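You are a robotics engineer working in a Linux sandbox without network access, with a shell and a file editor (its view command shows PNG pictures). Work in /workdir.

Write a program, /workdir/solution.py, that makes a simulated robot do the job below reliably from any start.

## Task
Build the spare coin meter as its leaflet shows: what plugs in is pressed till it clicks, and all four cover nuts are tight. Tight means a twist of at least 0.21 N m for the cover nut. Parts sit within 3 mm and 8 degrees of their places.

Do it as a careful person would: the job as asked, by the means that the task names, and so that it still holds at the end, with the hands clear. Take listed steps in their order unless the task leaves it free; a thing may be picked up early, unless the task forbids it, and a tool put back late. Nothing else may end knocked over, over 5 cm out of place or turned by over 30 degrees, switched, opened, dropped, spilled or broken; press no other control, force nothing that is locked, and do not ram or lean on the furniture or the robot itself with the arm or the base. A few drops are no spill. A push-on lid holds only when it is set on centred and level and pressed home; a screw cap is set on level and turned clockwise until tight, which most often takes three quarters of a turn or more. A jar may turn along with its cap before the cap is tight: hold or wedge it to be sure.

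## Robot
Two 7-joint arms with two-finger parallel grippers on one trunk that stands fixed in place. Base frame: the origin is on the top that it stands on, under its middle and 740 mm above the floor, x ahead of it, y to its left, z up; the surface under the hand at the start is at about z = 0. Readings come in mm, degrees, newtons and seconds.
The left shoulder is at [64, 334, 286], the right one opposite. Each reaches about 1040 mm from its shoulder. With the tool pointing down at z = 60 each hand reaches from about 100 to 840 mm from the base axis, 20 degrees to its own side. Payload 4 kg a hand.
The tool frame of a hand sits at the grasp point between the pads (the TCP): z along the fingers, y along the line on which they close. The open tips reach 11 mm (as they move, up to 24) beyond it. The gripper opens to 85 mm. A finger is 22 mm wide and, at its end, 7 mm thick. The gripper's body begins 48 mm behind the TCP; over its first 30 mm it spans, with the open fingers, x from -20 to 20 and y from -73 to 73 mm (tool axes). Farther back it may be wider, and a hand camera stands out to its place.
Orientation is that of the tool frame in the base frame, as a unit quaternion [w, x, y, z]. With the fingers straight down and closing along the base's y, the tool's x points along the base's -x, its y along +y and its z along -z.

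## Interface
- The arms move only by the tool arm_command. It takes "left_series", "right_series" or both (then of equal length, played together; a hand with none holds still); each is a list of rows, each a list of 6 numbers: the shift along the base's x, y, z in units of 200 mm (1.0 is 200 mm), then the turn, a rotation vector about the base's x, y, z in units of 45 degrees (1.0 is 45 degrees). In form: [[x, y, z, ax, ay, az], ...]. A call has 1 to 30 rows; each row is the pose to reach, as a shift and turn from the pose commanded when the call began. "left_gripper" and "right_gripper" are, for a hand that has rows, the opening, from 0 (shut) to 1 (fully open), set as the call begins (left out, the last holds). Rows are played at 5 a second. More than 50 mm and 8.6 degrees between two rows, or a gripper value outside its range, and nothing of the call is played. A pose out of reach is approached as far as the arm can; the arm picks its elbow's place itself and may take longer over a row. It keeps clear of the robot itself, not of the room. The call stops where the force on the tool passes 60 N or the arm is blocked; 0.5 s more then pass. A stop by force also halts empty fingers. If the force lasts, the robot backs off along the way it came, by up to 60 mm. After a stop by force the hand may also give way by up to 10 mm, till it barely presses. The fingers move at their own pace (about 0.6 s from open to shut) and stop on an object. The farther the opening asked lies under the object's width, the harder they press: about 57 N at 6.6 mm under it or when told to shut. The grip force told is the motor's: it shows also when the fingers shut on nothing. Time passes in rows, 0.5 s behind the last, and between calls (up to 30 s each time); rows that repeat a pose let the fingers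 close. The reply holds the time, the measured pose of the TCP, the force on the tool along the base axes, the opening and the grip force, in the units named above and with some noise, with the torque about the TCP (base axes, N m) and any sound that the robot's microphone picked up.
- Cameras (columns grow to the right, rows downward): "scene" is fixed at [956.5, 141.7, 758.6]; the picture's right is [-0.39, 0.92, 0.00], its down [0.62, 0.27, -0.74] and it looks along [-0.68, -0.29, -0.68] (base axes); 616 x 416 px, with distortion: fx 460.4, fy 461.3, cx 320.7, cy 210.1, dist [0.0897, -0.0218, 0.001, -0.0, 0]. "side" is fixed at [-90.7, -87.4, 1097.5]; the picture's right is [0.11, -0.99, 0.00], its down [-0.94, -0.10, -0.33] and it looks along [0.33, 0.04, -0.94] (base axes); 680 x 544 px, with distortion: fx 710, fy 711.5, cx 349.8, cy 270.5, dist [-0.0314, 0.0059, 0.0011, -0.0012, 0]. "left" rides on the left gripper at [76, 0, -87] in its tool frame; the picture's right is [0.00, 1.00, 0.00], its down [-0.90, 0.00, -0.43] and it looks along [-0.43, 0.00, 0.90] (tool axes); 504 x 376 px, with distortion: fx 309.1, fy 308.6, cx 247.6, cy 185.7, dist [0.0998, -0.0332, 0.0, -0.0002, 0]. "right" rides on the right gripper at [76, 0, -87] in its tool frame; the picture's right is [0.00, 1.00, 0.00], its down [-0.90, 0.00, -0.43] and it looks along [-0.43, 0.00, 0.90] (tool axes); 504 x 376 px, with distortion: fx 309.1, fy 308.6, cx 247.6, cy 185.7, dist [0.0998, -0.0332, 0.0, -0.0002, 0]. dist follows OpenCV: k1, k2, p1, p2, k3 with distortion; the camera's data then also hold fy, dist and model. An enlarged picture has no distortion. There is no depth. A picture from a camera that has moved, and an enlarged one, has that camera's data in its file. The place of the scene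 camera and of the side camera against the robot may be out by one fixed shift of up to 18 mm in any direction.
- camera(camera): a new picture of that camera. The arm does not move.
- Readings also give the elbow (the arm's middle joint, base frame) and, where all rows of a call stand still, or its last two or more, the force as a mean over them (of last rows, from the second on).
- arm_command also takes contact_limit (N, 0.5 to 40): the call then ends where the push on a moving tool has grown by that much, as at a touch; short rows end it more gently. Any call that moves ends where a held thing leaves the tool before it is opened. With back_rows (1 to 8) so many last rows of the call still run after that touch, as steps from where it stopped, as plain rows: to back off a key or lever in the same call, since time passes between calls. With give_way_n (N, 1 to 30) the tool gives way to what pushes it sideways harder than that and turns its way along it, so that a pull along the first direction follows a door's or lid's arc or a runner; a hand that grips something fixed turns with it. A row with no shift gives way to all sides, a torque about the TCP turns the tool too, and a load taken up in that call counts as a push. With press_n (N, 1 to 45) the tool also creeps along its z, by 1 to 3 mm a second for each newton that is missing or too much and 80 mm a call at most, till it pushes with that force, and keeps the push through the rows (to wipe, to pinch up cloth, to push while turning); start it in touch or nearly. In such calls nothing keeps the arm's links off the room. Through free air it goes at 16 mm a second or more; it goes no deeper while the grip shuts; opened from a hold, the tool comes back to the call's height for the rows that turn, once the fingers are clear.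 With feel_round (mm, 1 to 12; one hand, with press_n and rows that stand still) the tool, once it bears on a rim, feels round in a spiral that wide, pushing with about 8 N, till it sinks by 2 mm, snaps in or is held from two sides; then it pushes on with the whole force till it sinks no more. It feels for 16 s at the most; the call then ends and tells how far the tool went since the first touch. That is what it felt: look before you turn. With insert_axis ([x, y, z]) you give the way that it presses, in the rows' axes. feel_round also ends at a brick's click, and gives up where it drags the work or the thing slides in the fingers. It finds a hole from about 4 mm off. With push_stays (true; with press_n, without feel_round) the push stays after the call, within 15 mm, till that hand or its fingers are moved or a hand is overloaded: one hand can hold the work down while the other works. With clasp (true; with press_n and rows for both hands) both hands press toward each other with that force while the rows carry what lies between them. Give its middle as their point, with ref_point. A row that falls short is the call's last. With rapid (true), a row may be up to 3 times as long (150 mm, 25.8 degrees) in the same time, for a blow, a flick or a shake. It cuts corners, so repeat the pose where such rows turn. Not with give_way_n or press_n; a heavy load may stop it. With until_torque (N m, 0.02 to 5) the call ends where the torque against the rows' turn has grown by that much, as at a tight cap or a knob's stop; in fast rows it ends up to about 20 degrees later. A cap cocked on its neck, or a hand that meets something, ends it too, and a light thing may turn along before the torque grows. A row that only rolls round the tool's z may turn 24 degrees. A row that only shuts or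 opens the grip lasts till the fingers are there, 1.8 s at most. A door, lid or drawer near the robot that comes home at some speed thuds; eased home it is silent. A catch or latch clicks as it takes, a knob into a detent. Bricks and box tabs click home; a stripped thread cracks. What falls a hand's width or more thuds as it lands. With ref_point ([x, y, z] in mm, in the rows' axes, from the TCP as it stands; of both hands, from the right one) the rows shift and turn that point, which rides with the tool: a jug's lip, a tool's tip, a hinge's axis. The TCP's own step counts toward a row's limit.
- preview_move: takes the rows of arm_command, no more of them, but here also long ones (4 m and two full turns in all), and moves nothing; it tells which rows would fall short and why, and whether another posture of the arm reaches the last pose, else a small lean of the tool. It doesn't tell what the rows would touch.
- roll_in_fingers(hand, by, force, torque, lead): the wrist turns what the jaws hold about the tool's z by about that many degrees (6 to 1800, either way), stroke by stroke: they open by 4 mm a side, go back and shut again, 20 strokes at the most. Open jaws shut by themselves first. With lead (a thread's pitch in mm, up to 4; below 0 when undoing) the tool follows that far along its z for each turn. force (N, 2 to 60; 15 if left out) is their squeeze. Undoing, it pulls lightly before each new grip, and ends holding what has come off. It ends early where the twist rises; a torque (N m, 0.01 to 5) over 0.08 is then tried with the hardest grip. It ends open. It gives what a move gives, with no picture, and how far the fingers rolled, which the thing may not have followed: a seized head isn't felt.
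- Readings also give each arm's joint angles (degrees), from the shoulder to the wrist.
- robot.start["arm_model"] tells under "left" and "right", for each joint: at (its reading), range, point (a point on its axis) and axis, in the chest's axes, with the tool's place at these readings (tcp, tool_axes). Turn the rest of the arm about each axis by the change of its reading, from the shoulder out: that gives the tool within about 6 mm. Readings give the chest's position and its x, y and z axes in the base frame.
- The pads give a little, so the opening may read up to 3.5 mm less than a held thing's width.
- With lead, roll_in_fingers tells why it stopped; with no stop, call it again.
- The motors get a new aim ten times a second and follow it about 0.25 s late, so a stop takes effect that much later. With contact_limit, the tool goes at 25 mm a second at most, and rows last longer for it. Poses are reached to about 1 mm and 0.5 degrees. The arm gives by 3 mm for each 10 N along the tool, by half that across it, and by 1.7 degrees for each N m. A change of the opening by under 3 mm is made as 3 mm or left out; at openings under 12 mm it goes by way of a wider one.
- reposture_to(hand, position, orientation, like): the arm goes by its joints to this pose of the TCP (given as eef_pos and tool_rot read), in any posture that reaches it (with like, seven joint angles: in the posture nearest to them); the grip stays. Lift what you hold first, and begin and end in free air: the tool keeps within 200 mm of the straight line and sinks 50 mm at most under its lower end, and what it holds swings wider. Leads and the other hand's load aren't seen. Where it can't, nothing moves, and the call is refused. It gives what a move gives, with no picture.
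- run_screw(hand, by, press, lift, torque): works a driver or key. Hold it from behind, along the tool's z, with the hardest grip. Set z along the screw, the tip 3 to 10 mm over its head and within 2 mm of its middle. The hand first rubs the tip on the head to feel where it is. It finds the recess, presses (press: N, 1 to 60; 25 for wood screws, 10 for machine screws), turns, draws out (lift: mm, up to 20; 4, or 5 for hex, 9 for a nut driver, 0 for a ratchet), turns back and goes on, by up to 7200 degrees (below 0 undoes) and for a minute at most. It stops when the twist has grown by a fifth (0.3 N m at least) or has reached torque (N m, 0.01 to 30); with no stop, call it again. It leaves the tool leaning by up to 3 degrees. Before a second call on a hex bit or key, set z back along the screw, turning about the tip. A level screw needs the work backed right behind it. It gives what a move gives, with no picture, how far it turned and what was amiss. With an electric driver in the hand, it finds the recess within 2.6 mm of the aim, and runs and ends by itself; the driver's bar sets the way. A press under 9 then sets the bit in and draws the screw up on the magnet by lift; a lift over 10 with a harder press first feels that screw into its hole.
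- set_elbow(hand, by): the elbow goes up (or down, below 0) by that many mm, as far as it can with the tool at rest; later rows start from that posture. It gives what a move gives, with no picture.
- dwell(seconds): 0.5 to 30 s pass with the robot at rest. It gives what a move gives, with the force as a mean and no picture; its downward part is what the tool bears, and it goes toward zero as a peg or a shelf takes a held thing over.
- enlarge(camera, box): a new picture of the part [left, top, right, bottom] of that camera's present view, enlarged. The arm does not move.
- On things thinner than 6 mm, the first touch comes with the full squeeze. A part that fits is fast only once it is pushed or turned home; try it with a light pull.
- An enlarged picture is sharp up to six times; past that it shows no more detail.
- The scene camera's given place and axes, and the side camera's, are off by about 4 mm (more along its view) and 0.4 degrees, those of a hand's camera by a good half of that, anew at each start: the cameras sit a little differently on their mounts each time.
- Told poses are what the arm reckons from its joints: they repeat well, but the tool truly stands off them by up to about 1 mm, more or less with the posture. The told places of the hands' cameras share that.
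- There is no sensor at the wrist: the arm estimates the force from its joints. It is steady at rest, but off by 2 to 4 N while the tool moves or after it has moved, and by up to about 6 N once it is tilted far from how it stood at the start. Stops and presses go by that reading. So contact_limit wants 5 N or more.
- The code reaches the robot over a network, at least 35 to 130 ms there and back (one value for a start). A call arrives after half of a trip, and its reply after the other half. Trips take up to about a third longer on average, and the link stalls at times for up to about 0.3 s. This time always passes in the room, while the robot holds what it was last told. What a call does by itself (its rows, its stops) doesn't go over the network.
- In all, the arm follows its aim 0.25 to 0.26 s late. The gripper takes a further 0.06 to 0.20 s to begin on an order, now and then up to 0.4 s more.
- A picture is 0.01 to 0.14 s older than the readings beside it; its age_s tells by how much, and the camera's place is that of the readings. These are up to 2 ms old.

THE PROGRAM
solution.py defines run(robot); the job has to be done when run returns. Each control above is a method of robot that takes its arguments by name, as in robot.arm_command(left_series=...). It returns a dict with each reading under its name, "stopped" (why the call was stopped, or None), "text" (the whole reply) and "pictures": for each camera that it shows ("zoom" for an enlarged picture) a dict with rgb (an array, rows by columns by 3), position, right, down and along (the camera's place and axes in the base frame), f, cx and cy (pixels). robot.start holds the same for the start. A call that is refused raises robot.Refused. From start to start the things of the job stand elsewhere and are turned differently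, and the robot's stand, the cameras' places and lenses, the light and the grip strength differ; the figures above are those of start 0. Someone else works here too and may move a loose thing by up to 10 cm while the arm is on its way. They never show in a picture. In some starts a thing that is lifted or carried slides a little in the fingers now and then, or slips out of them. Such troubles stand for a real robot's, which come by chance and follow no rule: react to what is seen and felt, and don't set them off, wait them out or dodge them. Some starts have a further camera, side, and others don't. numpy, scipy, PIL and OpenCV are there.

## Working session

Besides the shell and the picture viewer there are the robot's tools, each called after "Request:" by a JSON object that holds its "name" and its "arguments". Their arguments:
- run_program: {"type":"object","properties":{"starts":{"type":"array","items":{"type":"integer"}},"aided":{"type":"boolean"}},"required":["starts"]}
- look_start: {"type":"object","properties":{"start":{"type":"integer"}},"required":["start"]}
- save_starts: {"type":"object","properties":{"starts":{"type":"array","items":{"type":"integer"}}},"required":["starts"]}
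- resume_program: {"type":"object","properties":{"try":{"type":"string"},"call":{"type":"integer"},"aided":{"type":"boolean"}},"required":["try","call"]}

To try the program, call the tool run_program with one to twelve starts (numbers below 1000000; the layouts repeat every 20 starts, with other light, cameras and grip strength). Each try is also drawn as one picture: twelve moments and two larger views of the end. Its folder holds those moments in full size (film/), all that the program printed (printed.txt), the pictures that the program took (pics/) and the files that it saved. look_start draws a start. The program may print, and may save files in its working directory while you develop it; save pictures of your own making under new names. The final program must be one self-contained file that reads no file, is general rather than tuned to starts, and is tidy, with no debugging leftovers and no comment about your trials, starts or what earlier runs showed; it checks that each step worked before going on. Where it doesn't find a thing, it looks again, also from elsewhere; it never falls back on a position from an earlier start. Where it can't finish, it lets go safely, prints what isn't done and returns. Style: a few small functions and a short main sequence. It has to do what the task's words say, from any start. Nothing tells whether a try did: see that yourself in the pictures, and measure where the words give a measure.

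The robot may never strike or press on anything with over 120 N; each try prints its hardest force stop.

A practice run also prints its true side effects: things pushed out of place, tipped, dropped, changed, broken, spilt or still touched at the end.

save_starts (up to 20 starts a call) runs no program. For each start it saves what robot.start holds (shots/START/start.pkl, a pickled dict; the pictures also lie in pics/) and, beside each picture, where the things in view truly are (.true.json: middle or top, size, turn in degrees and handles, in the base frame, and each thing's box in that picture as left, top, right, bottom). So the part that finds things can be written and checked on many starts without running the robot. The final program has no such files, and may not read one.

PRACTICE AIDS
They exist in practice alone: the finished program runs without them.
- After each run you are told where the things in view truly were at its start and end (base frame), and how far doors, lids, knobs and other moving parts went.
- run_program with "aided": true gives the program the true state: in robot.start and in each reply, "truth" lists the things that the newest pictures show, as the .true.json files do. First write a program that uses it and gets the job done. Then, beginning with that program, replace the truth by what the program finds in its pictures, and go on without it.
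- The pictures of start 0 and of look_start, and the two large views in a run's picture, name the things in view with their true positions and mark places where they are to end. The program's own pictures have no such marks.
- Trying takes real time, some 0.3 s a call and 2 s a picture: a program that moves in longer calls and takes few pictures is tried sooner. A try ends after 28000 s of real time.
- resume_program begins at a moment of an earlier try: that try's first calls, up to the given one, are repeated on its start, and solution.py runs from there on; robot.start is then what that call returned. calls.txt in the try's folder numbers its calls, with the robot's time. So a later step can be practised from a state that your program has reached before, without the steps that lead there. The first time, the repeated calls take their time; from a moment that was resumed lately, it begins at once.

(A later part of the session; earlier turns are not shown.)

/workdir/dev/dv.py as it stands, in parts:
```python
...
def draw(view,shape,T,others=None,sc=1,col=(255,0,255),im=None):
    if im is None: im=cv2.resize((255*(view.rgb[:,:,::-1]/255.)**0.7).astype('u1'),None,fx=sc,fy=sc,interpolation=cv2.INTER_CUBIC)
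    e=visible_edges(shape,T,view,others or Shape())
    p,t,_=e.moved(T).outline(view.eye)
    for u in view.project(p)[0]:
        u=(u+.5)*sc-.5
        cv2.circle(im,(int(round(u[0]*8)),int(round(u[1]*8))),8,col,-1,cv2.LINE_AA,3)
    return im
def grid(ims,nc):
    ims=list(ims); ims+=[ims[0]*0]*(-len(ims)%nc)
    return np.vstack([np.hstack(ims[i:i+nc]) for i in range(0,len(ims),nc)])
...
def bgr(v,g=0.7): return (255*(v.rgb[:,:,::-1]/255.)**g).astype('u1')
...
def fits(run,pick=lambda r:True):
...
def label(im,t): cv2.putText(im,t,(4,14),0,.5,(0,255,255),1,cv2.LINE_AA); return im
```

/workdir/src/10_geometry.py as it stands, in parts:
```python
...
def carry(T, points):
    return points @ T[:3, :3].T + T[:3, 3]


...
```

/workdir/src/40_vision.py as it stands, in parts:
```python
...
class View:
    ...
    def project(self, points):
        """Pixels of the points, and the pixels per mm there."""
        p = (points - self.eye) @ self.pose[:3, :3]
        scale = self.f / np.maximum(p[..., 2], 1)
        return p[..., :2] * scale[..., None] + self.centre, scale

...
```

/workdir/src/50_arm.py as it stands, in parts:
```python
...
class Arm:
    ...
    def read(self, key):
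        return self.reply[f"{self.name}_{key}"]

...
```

```bash
cd /workdir && cat > dev/q7.py <<'EOF'
exec(open('/workdir/dev/dv.py').read())
ims=[]
for run,ks in (('029_start4',(131,152,158,167)),('029_start7',(84,94))):
  for r in fits(run,lambda r:r['k'] in ks):
    for v in r['views']:
        c=v.project(carry(r['pose'],r['shape'].middle))[0].astype(int); h=75
        a=bgr(v); b=draw(v,r['shape'],r['pose'],r['others'])
        for im in (a,b): ims.append(cv2.resize(cv2.getRectSubPix(im,(2*h,2*h),tuple(map(float,c))),(230,230),interpolation=cv2.INTER_CUBIC))
        label(ims[-2],str(r['k']))
cv2.imwrite('dev/m.png',grid(ims,6))
EOF
python3 dev/q7.py
```

```text
(no output)
```

View /workdir/dev/m.png

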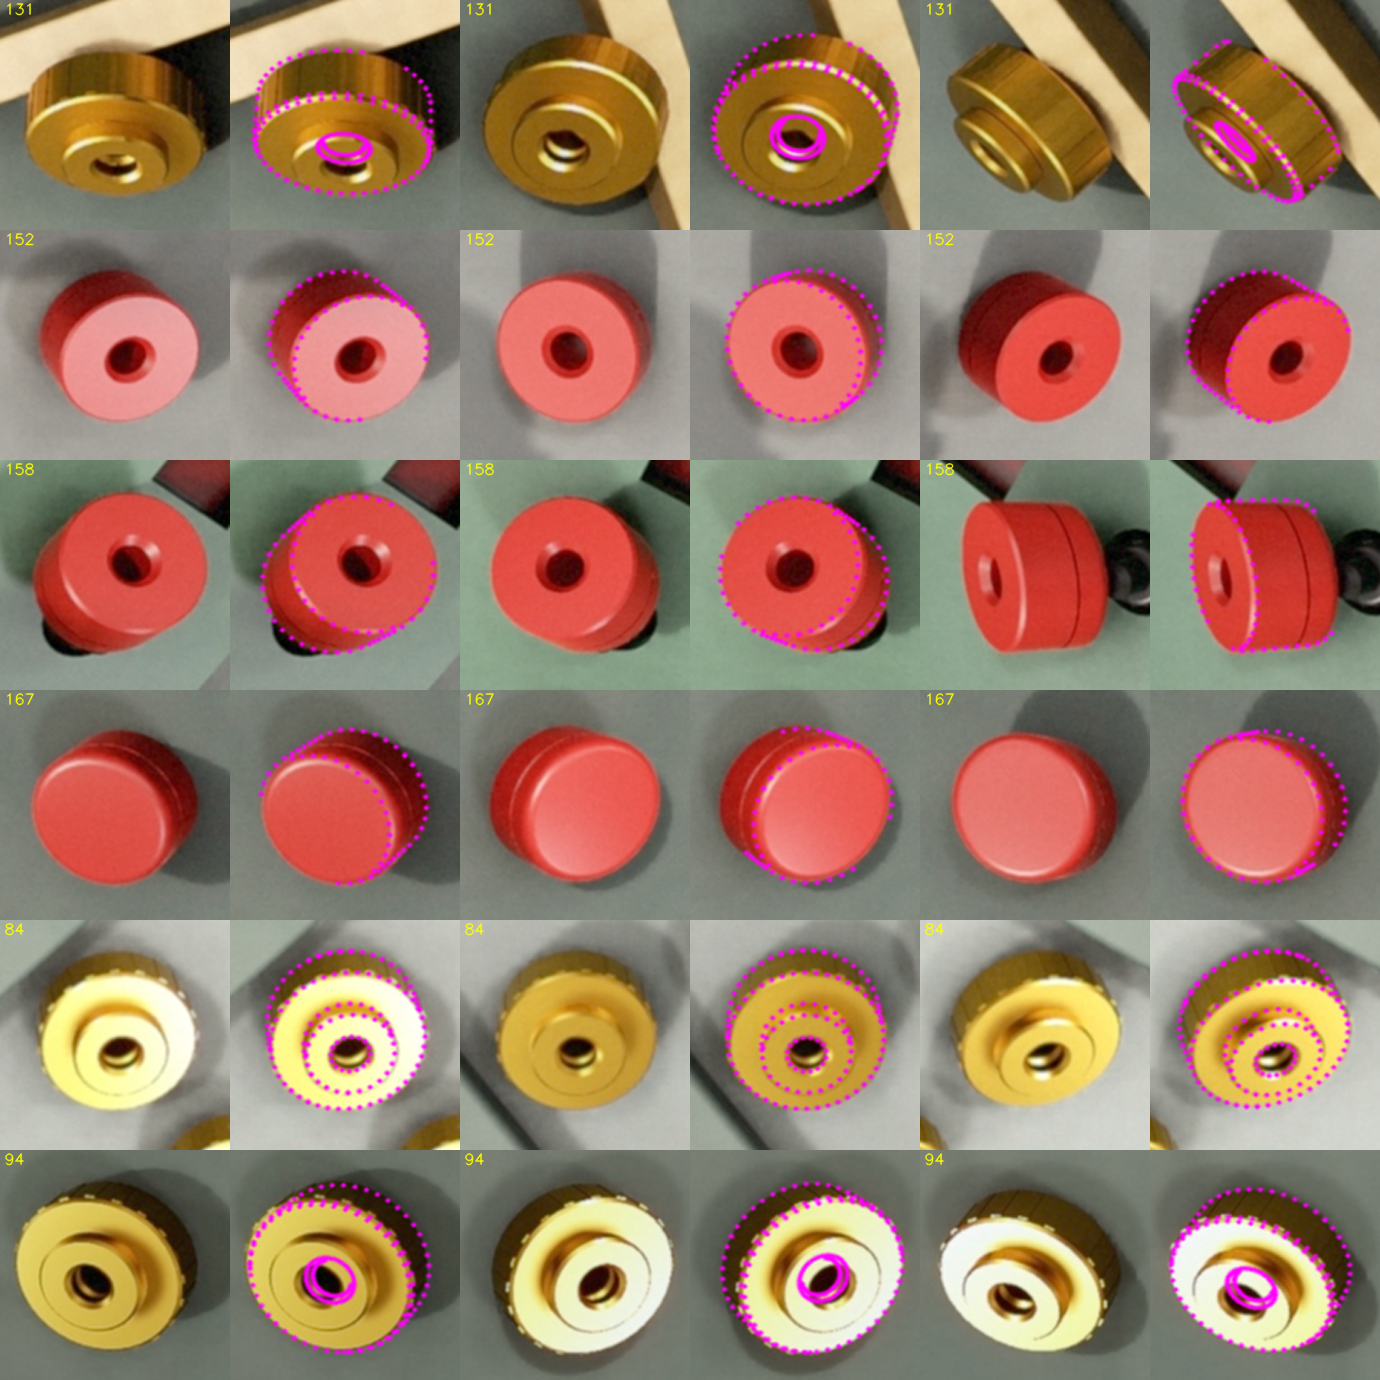

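```bash
cd /workdir && wc -l src/*.py && cat src/10*.py src/20*.py src/30*.py
```

```text
   89 src/10_geometry.py
  202 src/20_shapes.py
   93 src/30_parts.py
  276 src/40_vision.py
  293 src/50_arm.py
  159 src/60_world.py
  112 src/70_plan.py
  215 src/80_work.py
 1439 total
import collections
import contextlib
import copy
import functools
import itertools

import cv2
import numpy as np
from scipy.ndimage import maximum_filter1d
from scipy.spatial.transform import Rotation

X, Y, Z = np.eye(3)


class Trouble(Exception):
    """A step did not work out."""


class OutOfReach(Trouble):
    """An arm cannot take a pose."""


# ---------------------------------------------------------------- geometry (mm, degrees, 4 x 4 poses)

def unit(v):
    return v / (np.linalg.norm(v, axis=-1, keepdims=True) + 1e-12)


def shift(x=0.0, y=0.0, z=0.0):
    T = np.eye(4)
    T[:3, 3] = x, y, z
    return T


def turn(axis, degrees=1.0):
    T = np.eye(4)
    T[:3, :3] = Rotation.from_rotvec(np.multiply(axis, degrees), degrees=True).as_matrix()
    return T


def rotation_vector(T):
    return Rotation.from_matrix(T[:3, :3]).as_rotvec(degrees=True)


def dot(a, b):
    return np.sum(a * b, -1)


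def length(v):
    return np.linalg.norm(v, axis=-1)


def angle(a, b):
    return np.degrees(np.arccos(np.clip(dot(unit(a), unit(b)), -1, 1)))


def angle_about(axis, a, b):
    return np.degrees(np.arctan2(dot(np.cross(a, b), axis), dot(a, b)))


def swing(a, b):
    """The least turn that takes direction a to direction b."""
    return turn(unit(np.cross(a, b)), angle(a, b))


def heading(v):
    return np.degrees(np.arctan2(v[..., 1], v[..., 0]))


def wrap(degrees):
    return (degrees + 180) % 360 - 180


def inverse(T):
    return np.linalg.inv(T)


def carry(T, points):
    return points @ T[:3, :3].T + T[:3, 3]


def at(T, point):
    """The orientation of T at another place."""
    return shift(*(point - T[:3, 3])) @ T


def mismatch(A, B):
    """Distance and angle between two poses."""
    return np.linalg.norm(A[:3, 3] - B[:3, 3]), np.linalg.norm(rotation_vector(inverse(A) @ B))


# ---------------------------------------------------------------- shapes

class Shape:
    """A rigid thing: solids (boxes, cylinders, tubes) that hide and block, and points along its edges."""

    def __init__(self, frames=(), sizes=(), edges=(), kinds=()):
        self.frames = np.reshape(frames, (-1, 4, 4))   # pose of each solid
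        self.sizes = np.reshape(sizes, (-1, 6))        # half sizes, half sizes of the bore, is it round
        self.edges = np.reshape(edges, (-1, 4, 3))     # point, tangent, normals of the two faces
        self.kinds = np.reshape(kinds, (-1, 2))        # fillet radius, does it show only as an outline

    def __add__(self, other):
        return Shape(*(np.concatenate([getattr(self, key), getattr(other, key)]) for key in ("frames", "sizes", "edges", "kinds")))

    def middle(self):
        return (self.edges[:, 0].min(0) + self.edges[:, 0].max(0)) / 2

    def span(self):
        return length(np.ptp(self.edges[:, 0], axis=0))

    def standing(self, R, foot):
        """Its pose with that orientation, its middle over the foot and its lowest edge level with it."""
        x, y, _ = foot - R[:3, :3] @ self.middle
        return shift(x, y, foot[2] - (self.edges[:, 0] @ R[2, :3]).min()) @ R

    def moved(self, T):
        edges = self.edges @ T[:3, :3].T
        edges[:, 0] += T[:3, 3]
        return Shape(T @ self.frames, self.sizes, edges, self.kinds)

    def detail(self, point, radius):
        """The shape with only its edges within the radius of a vertical through this point."""
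        keep = length((self.edges[:, 0] - point)[:, :2]) < radius
        return Shape(self.frames, self.sizes, self.edges[keep], self.kinds[keep])

    def near(self, points, margin):
        """Only the solids within the margin of the box round these points."""
        reach = np.einsum("mij,mj->mi", np.abs(self.frames[:, :3, :3]), self.sizes[:, :3]) + margin
        middle = self.frames[:, :3, 3]
        keep = ((middle + reach > points.min(0)) & (middle - reach < points.max(0))).all(1)
        return Shape(self.frames[keep], self.sizes[keep])

    def local(self, points):
        return (points - self.frames[:, None, :3, 3]) @ self.frames[:, :3, :3]

    def corners(self, bore=False):
        """For each solid, the corners of it or of its bore."""
        ring = np.array([turn(Z, a)[:2, 0] for a in range(5, 360, 20)])
        p = np.where(self.sizes[:, None, 5:] > 0, ring, np.sign(ring)) * self.sizes[:, None, 3 * bore:3 * bore + 2]
        p = np.hstack([np.dstack([p, 0 * p[..., 0] + end * self.sizes[:, 2:3]]) for end in (-1, 1)])
        return p @ self.frames[:, :3, :3].transpose(0, 2, 1) + self.frames[:, None, :3, 3]

    def skin(self, step, faces=1):
        """Points all over the solids, or only where so many of their faces meet."""
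        found = []
        for frame, size in zip(self.frames, self.sizes):
            axes = [np.linspace(-1, 1, int(2 * half / step) + 2) for half in size[:3]]
            p = np.stack(np.meshgrid(*axes), -1).reshape(-1, 3)
            p = p[(np.abs(p) == 1).sum(1) >= faces]
            if size[5]:
                p[:, :2] = unit(p[:, :2]) * np.abs(p[:, :2]).max(1, keepdims=True)
            found.append(carry(frame, p * size[:3]))
        return np.concatenate(found)

    def distance(self, points):
        """How far each point is from the nearest solid, up to 30 mm; below 0 inside one."""
        solids = self.near(points, 30)
        p, size = np.abs(solids.local(points)), solids.sizes[:, None]
        across = np.where(size[..., 5:] > 0, np.hypot(p[..., :1], p[..., 1:2]), p[..., :2])
        bore = np.where(size[..., 3] > 0, (size[..., 3:5] - across).min(-1), -np.inf)
        gap = np.maximum(np.maximum((across - size[..., :2]).max(-1), p[..., 2] - size[..., 2]), bore)
        return gap.min(0, initial=30)

    def hides(self, points, eye):
        """Which points a solid hides from the eye."""
        solids = self.near(np.vstack([points, eye]), 0)
        p, size = solids.local(points), solids.sizes[:, None]
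        ray = unit(solids.local(eye[None]) - p) + 1e-9

        def span(half):
            ends = np.stack([(-half - p) / ray, (half - p) / ray])
            low, high = ends.min(0), ends.max(0)
            a, b = (ray[..., :2] ** 2).sum(-1), (p * ray)[..., :2].sum(-1)
            root = np.sqrt(np.maximum(b * b - a * ((p[..., :2] ** 2).sum(-1) - half[..., 0] ** 2), 0))
            is_round = size[..., 5] > 0
            return (np.maximum(low[..., 2], np.where(is_round, (-b - root) / a, low[..., :2].max(-1))),
                    np.minimum(high[..., 2], np.where(is_round, (root - b) / a, high[..., :2].min(-1))))

        enter, leave = span(size[..., :3] - 0.25)
        bore_in, bore_out = span(np.concatenate([size[..., 3:5] + 0.25, size[..., 2:3]], -1))
        enter = np.maximum(enter, 0)
        through_bore = (size[..., 3] > 0) & (bore_in <= enter) & (bore_out >= leave)
        return ((leave > enter) & ~through_bore).any(0)

    def outline(self, eye):
        """Points and tangents of the edges that face the eye, and which edges these are."""
        point, tangent, n1, n2 = self.edges.transpose(1, 0, 2)
        fillet, smooth = self.kinds.T
        sight = unit(eye - point)
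        front1, front2 = (n1 * sight).sum(1) > 0, (n2 * sight).sum(1) > 0
        side = unit(np.cross(tangent, sight))
        side *= np.sign((side * (n1 + n2)).sum(1, keepdims=True))
        bulge = np.where((front1 != front2)[:, None], side, unit(n1 + n2)) - (n1 + n2)
        keep = (front1 != front2) | (front1 & (smooth == 0))
        return (point + fillet[:, None] * bulge)[keep], tangent[keep], keep


def loft(*levels, x=0.0, y=0.0, fillet=0.0, step=2.0):
    """A shape from its cross sections, (x size, y size, z) or (diameter, z): up the outside, then down a bore."""
    is_round = len(levels[0]) == 2
    rings = np.array([(level[0] / 2, level[-2] / 2, level[-1]) for level in levels])
    profile = np.vstack([rings[0] * Z, rings, rings[-1] * Z])
    count = 4 * int(np.clip(rings[:, 0].max() * 1.6 / step, 4, 12)) if is_round else 4
    outs = [turn(Z, 360 * k / count)[:3, 0] for k in range(count)]
    edges, kinds, frames, sizes = [], [], [], []

    def normal(i, k):
        rise, out = profile[i + 1] - profile[i], outs[k % count]
        return unit(out * rise[2] - Z * (rise[:2] @ out[:2] ** 2))

    def corner(i, k):
        out = outs[k % count] + outs[(k + 1) % count]
        return ((unit(out) if is_round else out) + Z) * profile[i]

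    def add(a, b, n1, n2, smooth=False):
        n = max(1, round((np.linalg.norm(b - a) - 2 * fillet) / step))
        if smooth or abs(n1 @ n2) < 0.99 or len(levels) == 1:
            a, b = a + unit(b - a) * fillet, b - unit(b - a) * fillet
            edges.extend((a + (b - a) * (j + 0.5) / n, unit(b - a), n1, n2) for j in range(n))
            kinds.extend([(0, 1) if smooth else (fillet, 0)] * n)

    for k, i in itertools.product(range(count), range(1, len(profile) - 1)):
        add(corner(i, k - 1), corner(i, k), normal(i - 1, k), normal(i, k))
        if profile[i + 1, 2] > profile[i, 2]:
            add(corner(i, k), corner(i + 1, k), normal(i, k), normal(i, k + 1), is_round)
    bore = rings[-1, :2] * (rings[-1, 2] < rings[:, 2].max())
    for low, high in zip(rings, rings[1:]):
        if high[2] > low[2]:
            frames.append(shift(z=(low[2] + high[2]) / 2))
            sizes.append([*(np.minimum(low, high)[:2] - 0.2 * fillet), (high[2] - low[2]) / 2, *bore, is_round])
    return Shape(frames, sizes, edges, kinds).moved(shift(x, y))


def block(x_size, y_size, bottom, top, **more):
    return loft((x_size, y_size, bottom), (x_size, y_size, top), **more)


def rod(diameter, bottom, top, **more):
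    return loft((diameter, bottom), (diameter, top), **more)


def wire(*corners, step=2.0):
    """Sharp edges from corner to corner, and their mirror images in x and y."""
    edges = []
    for signs in itertools.product((1, -1), (1, -1), (1,)):
        for a, b in zip(np.multiply(corners, signs), np.multiply(corners[1:], signs)):
            n = max(1, round(np.linalg.norm(b - a) / step))
            edges.extend((a + (b - a) * (j + 0.5) / n, unit(b - a), Z, -Z) for j in range(n))
    return Shape(edges=edges, kinds=np.zeros((len(edges), 2)))


def union(shapes):
    return sum(shapes, Shape())


def solid(shapes):
    """These shapes without their edges."""
    return union(Shape(shape.frames, shape.sizes) for shape in shapes)


class Relief:
    """How high things stand at each millimetre of the table, with a margin round them."""
    CORNER = np.array([-400, -900])

    def __init__(self, shape, margin, at_least=0):
        heights = np.zeros((1800, 1500), np.float32)
        for frame, outer, bore in sorted(zip(shape.frames, shape.corners(), shape.corners(True)), key=lambda solid: solid[1][:, 2].max()):
            rings = (outer, bore) if frame[2, 2] > 0.99 and np.ptp(bore[:, 0]) > 10 else (outer,)
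            cv2.fillPoly(heights, [cv2.convexHull(self.cells(ring)) for ring in rings], outer[:, 2].max())
        self.heights = np.maximum(cv2.dilate(heights, disc(margin) if margin < 8 else np.ones((2 * margin + 1,) * 2)), at_least)

    def cells(self, points):
        return np.clip(np.rint(points[..., :2] - self.CORNER), 0, (1499, 1799)).astype(np.int32)

    def under(self, points):
        cells = self.cells(points)
        return self.heights[cells[..., 1], cells[..., 0]]

    def gaps(self, points):
        return points[..., 2] - self.under(points)

    def gap(self, points):
        """How far these points could sink before one of them touches."""
        return self.gaps(points).min(-1)


def disc(radius):
    return cv2.getStructuringElement(cv2.MORPH_ELLIPSE, (2 * round(radius) + 1,) * 2)


# ---------------------------------------------------------------- the meter, as its leaflet shows it

def collar(x_size, y_size, wall, bottom, top, chamfer=0, **more):
    a, b = x_size - 2 * wall, y_size - 2 * wall
    mouth = [(a + 2 * chamfer, b + 2 * chamfer, top)] * (chamfer > 0) + [(a, b, top - chamfer)]
    return loft((x_size, y_size, bottom), (x_size, y_size, top), *mouth, (a, b, bottom), **more)


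def module(body, plug, top):
    """A plug-in module: a body on a chamfered plug."""
    (a, b, height), (pa, pb, neck) = body, plug
    return block(a, b, neck, height, fillet=1.4) + loft((pa - 3, pb - 3, 0), (pa, pb, 1.5), (pa, pb, neck)) + top


STUDS = [(x, y) for x in (-87, 87) for y in (-97, 97)]
PINS = [(-68, -43), (68, -43), (-68, 43)]

ROBOT = union([*(rod(96, 0, 300, x=60, y=y) + block(30, 60, 0, 80, x=15, y=y) for y in (-330, 330)), rod(100, 0, 400), block(100, 60, 0, 110, x=50)])

SHAPES = {
    "left mat": block(309, 240, 0, 9, step=5) + solid(block(150, 10, 9, 21, x=36, y=y) for y in (-55, 55)),
    "right mat": (block(309, 258, 0, 9, step=5) + collar(23, 33, 5, 9, 17, x=-3.5, y=-43.5) + collar(25, 25, 5, 9, 17, x=-1, y=-100)
                  + solid(block(80, 8, 9, 17, x=95, y=y) for y in (-4, 86))),
    "leaflet": (loft((300, 420, 0), x=150, step=5) + solid(block(10, 420, -3, 0, x=x, step=100) for x in range(5, 300, 10))
                ).moved(shift(z=3.5) @ turn(Y, -60)),
    "case": union([
        loft((200, 220, 0), (200, 220, 49), (191.8, 211.8, 49), (191.8, 211.8, 5), step=5), solid([block(196, 216, 0, 5)]),
        *(rod(18, 5, 48.7, x=x, y=y, step=3) + rod(5.5, 48.7, 66.7, x=x, y=y, step=3) for x, y in STUDS),
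        *(rod(9.2, 5, 13, x=x, y=y + 52) for x, y in PINS + [(68, 43)]), *(rod(4, 13, 22, x=x, y=y + 52) for x, y in PINS),
        collar(48, 32, 3, 5, 16.8, x=-50, y=-28, step=3), collar(29.3, 19.3, 4.5, 5, 14.7, x=22, y=-28, step=3),
        collar(118.3, 48, 3.1, 5, 14.7, y=-77.9, step=3)]),
    "board": union([
        block(150, 100, 0, 1.6, step=3), *(loft((6.2, 1.6), x=x, y=y) for x, y in PINS),
        collar(26, 32, 3.75, 1.6, 9.7, 1.2, x=-48, y=-16), collar(34, 24, 3.75, 1.6, 9.7, 1.2, x=48, y=-16),
        collar(50, 22, 3.75, 1.6, 9.7, 1.2, y=32), loft((20, 1.6), (20, 9.7), (14.7, 9.7), (12.4, 8.5), (12.4, 1.6), x=-48, y=28),
        block(30, 26, 1.6, 25.4, y=-14, fillet=0.6), block(15, 29, 1.6, 26.2, y=-14, fillet=1.5),
        rod(10.5, 1.6, 40, x=50, y=30), rod(5.5, 40, 51, x=50, y=30)]),
    "cover": union([
        block(200, 220, 0, 3, step=5), *(loft((7, 3), x=x, y=y) for x, y in STUDS), loft((47.2, 17.2, 3), y=84),
        loft((14.3, 3), x=50, y=82), loft((38, 14.2, 3), x=-50, y=-28), block(59, 13, 3, 21.7, y=4, fillet=1.5)]),
    "timer": module((32, 22, 30), (26, 16, 7), loft((26, 16, 30))),
    "relay": module((24, 30, 30), (18, 24, 7), loft((18, 24, 30))),
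    "fuse": rod(18, 7, 25.6) + solid([rod(12, 25.6, 27)]) + loft((9.3, 0), (11.9, 1.3), (11.9, 7)),
    "display": module((52, 22, 30), (42, 14, 7), loft((46, 16, 30))),
    "sensor": module((28, 16, 27), (20, 10, 9), block(24, 3.5, 27, 28.4)),
    "chute": loft((37, 21, 0), (40, 24, 1.5), (40, 24, 35.5)) + loft((40, 16, 35.5), (40, 16, 38), (36, 12, 38), (32, 8, 35.8)),
    "token box": collar(110, 40, 3, 4.3, 40) + block(6, 34, 4.3, 40) + block(110, 40, 0, 4.3),
    "nut": rod(15.7, 0, 4.3) + loft((27.7, 4.3), (27.7, 13.2), (27, 14), (8.2, 14), (6.6, 13)) + loft((7, 0)).moved(turn(X, 180)),
    "mouthpiece": (block(37, 11, 0, 4.8) + loft((48, 22, 4.8), (48, 22, 17), (36, 10, 17), (30, 3.7, 13.8))
                   + wire((18, 5, 17), (18, 11, 17), (15, 11, 13.8), (15, 11, 17), (15, 5, 17))),
    "cap": rod(23.8, 0, 15.4, fillet=1.8) + loft((7, 0)).moved(turn(X, 180)),
}

CEILING = 75                                    # nothing of the meter stands higher
ROUND = ("fuse", "nut", "cap")
ONE_WAY = ("case", "board", "cover")

# Where a part is held: the middle and the size of a block in it, and the axes along which the fingers may close.
HOLDS = {
    "board": ((0, -14, 14), (30, 26, 24), "x"),
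    "cover": ((0, 4, 12.5), (59, 13, 18), "y"),
    "token box": ((0, 0, 28), (6, 34, 24), "x"),
    "timer": ((0, 0, 18.5), (32, 22, 23), "xyz"),
    "relay": ((0, 0, 18.5), (24, 30, 23), "xyz"),
    "display": ((0, 0, 18.5), (52, 22, 23), "xyz"),
    "fuse": ((0, 0, 17), (18, 1, 20), "xz"),
    "sensor": ((0, 0, 18), (28, 16, 18), "xyz"),
    "chute": ((0, 0, 19), (40, 24, 36), "xyz"),
    "nut": ((0, 0, 9), (27.7, 1, 10), "x"),
    "mouthpiece": ((0, 0, 11), (48, 22, 12), "xy"),
    "cap": ((0, 0, 8.5), (23.8, 1, 14), "x"),
}

# In the leaflet's order: the part, its seat in the case, how high over that it first touches and within what height
# it has caught, the push that it takes (N), and whether it clicks.
Step = collections.namedtuple("Step", "kind seat entry caught push clicks")
STEPS = [
    Step("board", (0, 52, 14.5), 8, 2.5, 20, False),
    Step("timer", (48, 36, 18), 7, 4.5, 45, True),
    Step("relay", (-48, 36, 18), 7, 4.5, 45, True),
    Step("display", (0, 84, 18), 7, 4.5, 45, True),
    Step("fuse", (-48, 80, 18.5), 7, 4.5, 45, True),
    Step("sensor", (22, -28, 6.8), 9, 5.5, 45, True),
    Step("chute", (-50, -28, 6), 11, 3, 20, False),
    Step("token box", (0, -78, 6), 9, 3, 20, False),
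    Step("cover", (0, 0, 50), 17, 3, 15, False),
    *(Step("nut", (x, y, 54), 13, 10, 8, False) for x, y in STUDS),
    Step("mouthpiece", (-50, -28, 49.5), 5, 3, 45, True),
    Step("cap", (50, 82, 55), 11, 8, 45, True),
]
NUT_TORQUE, NUT_PITCH = 0.35, 1.0
```

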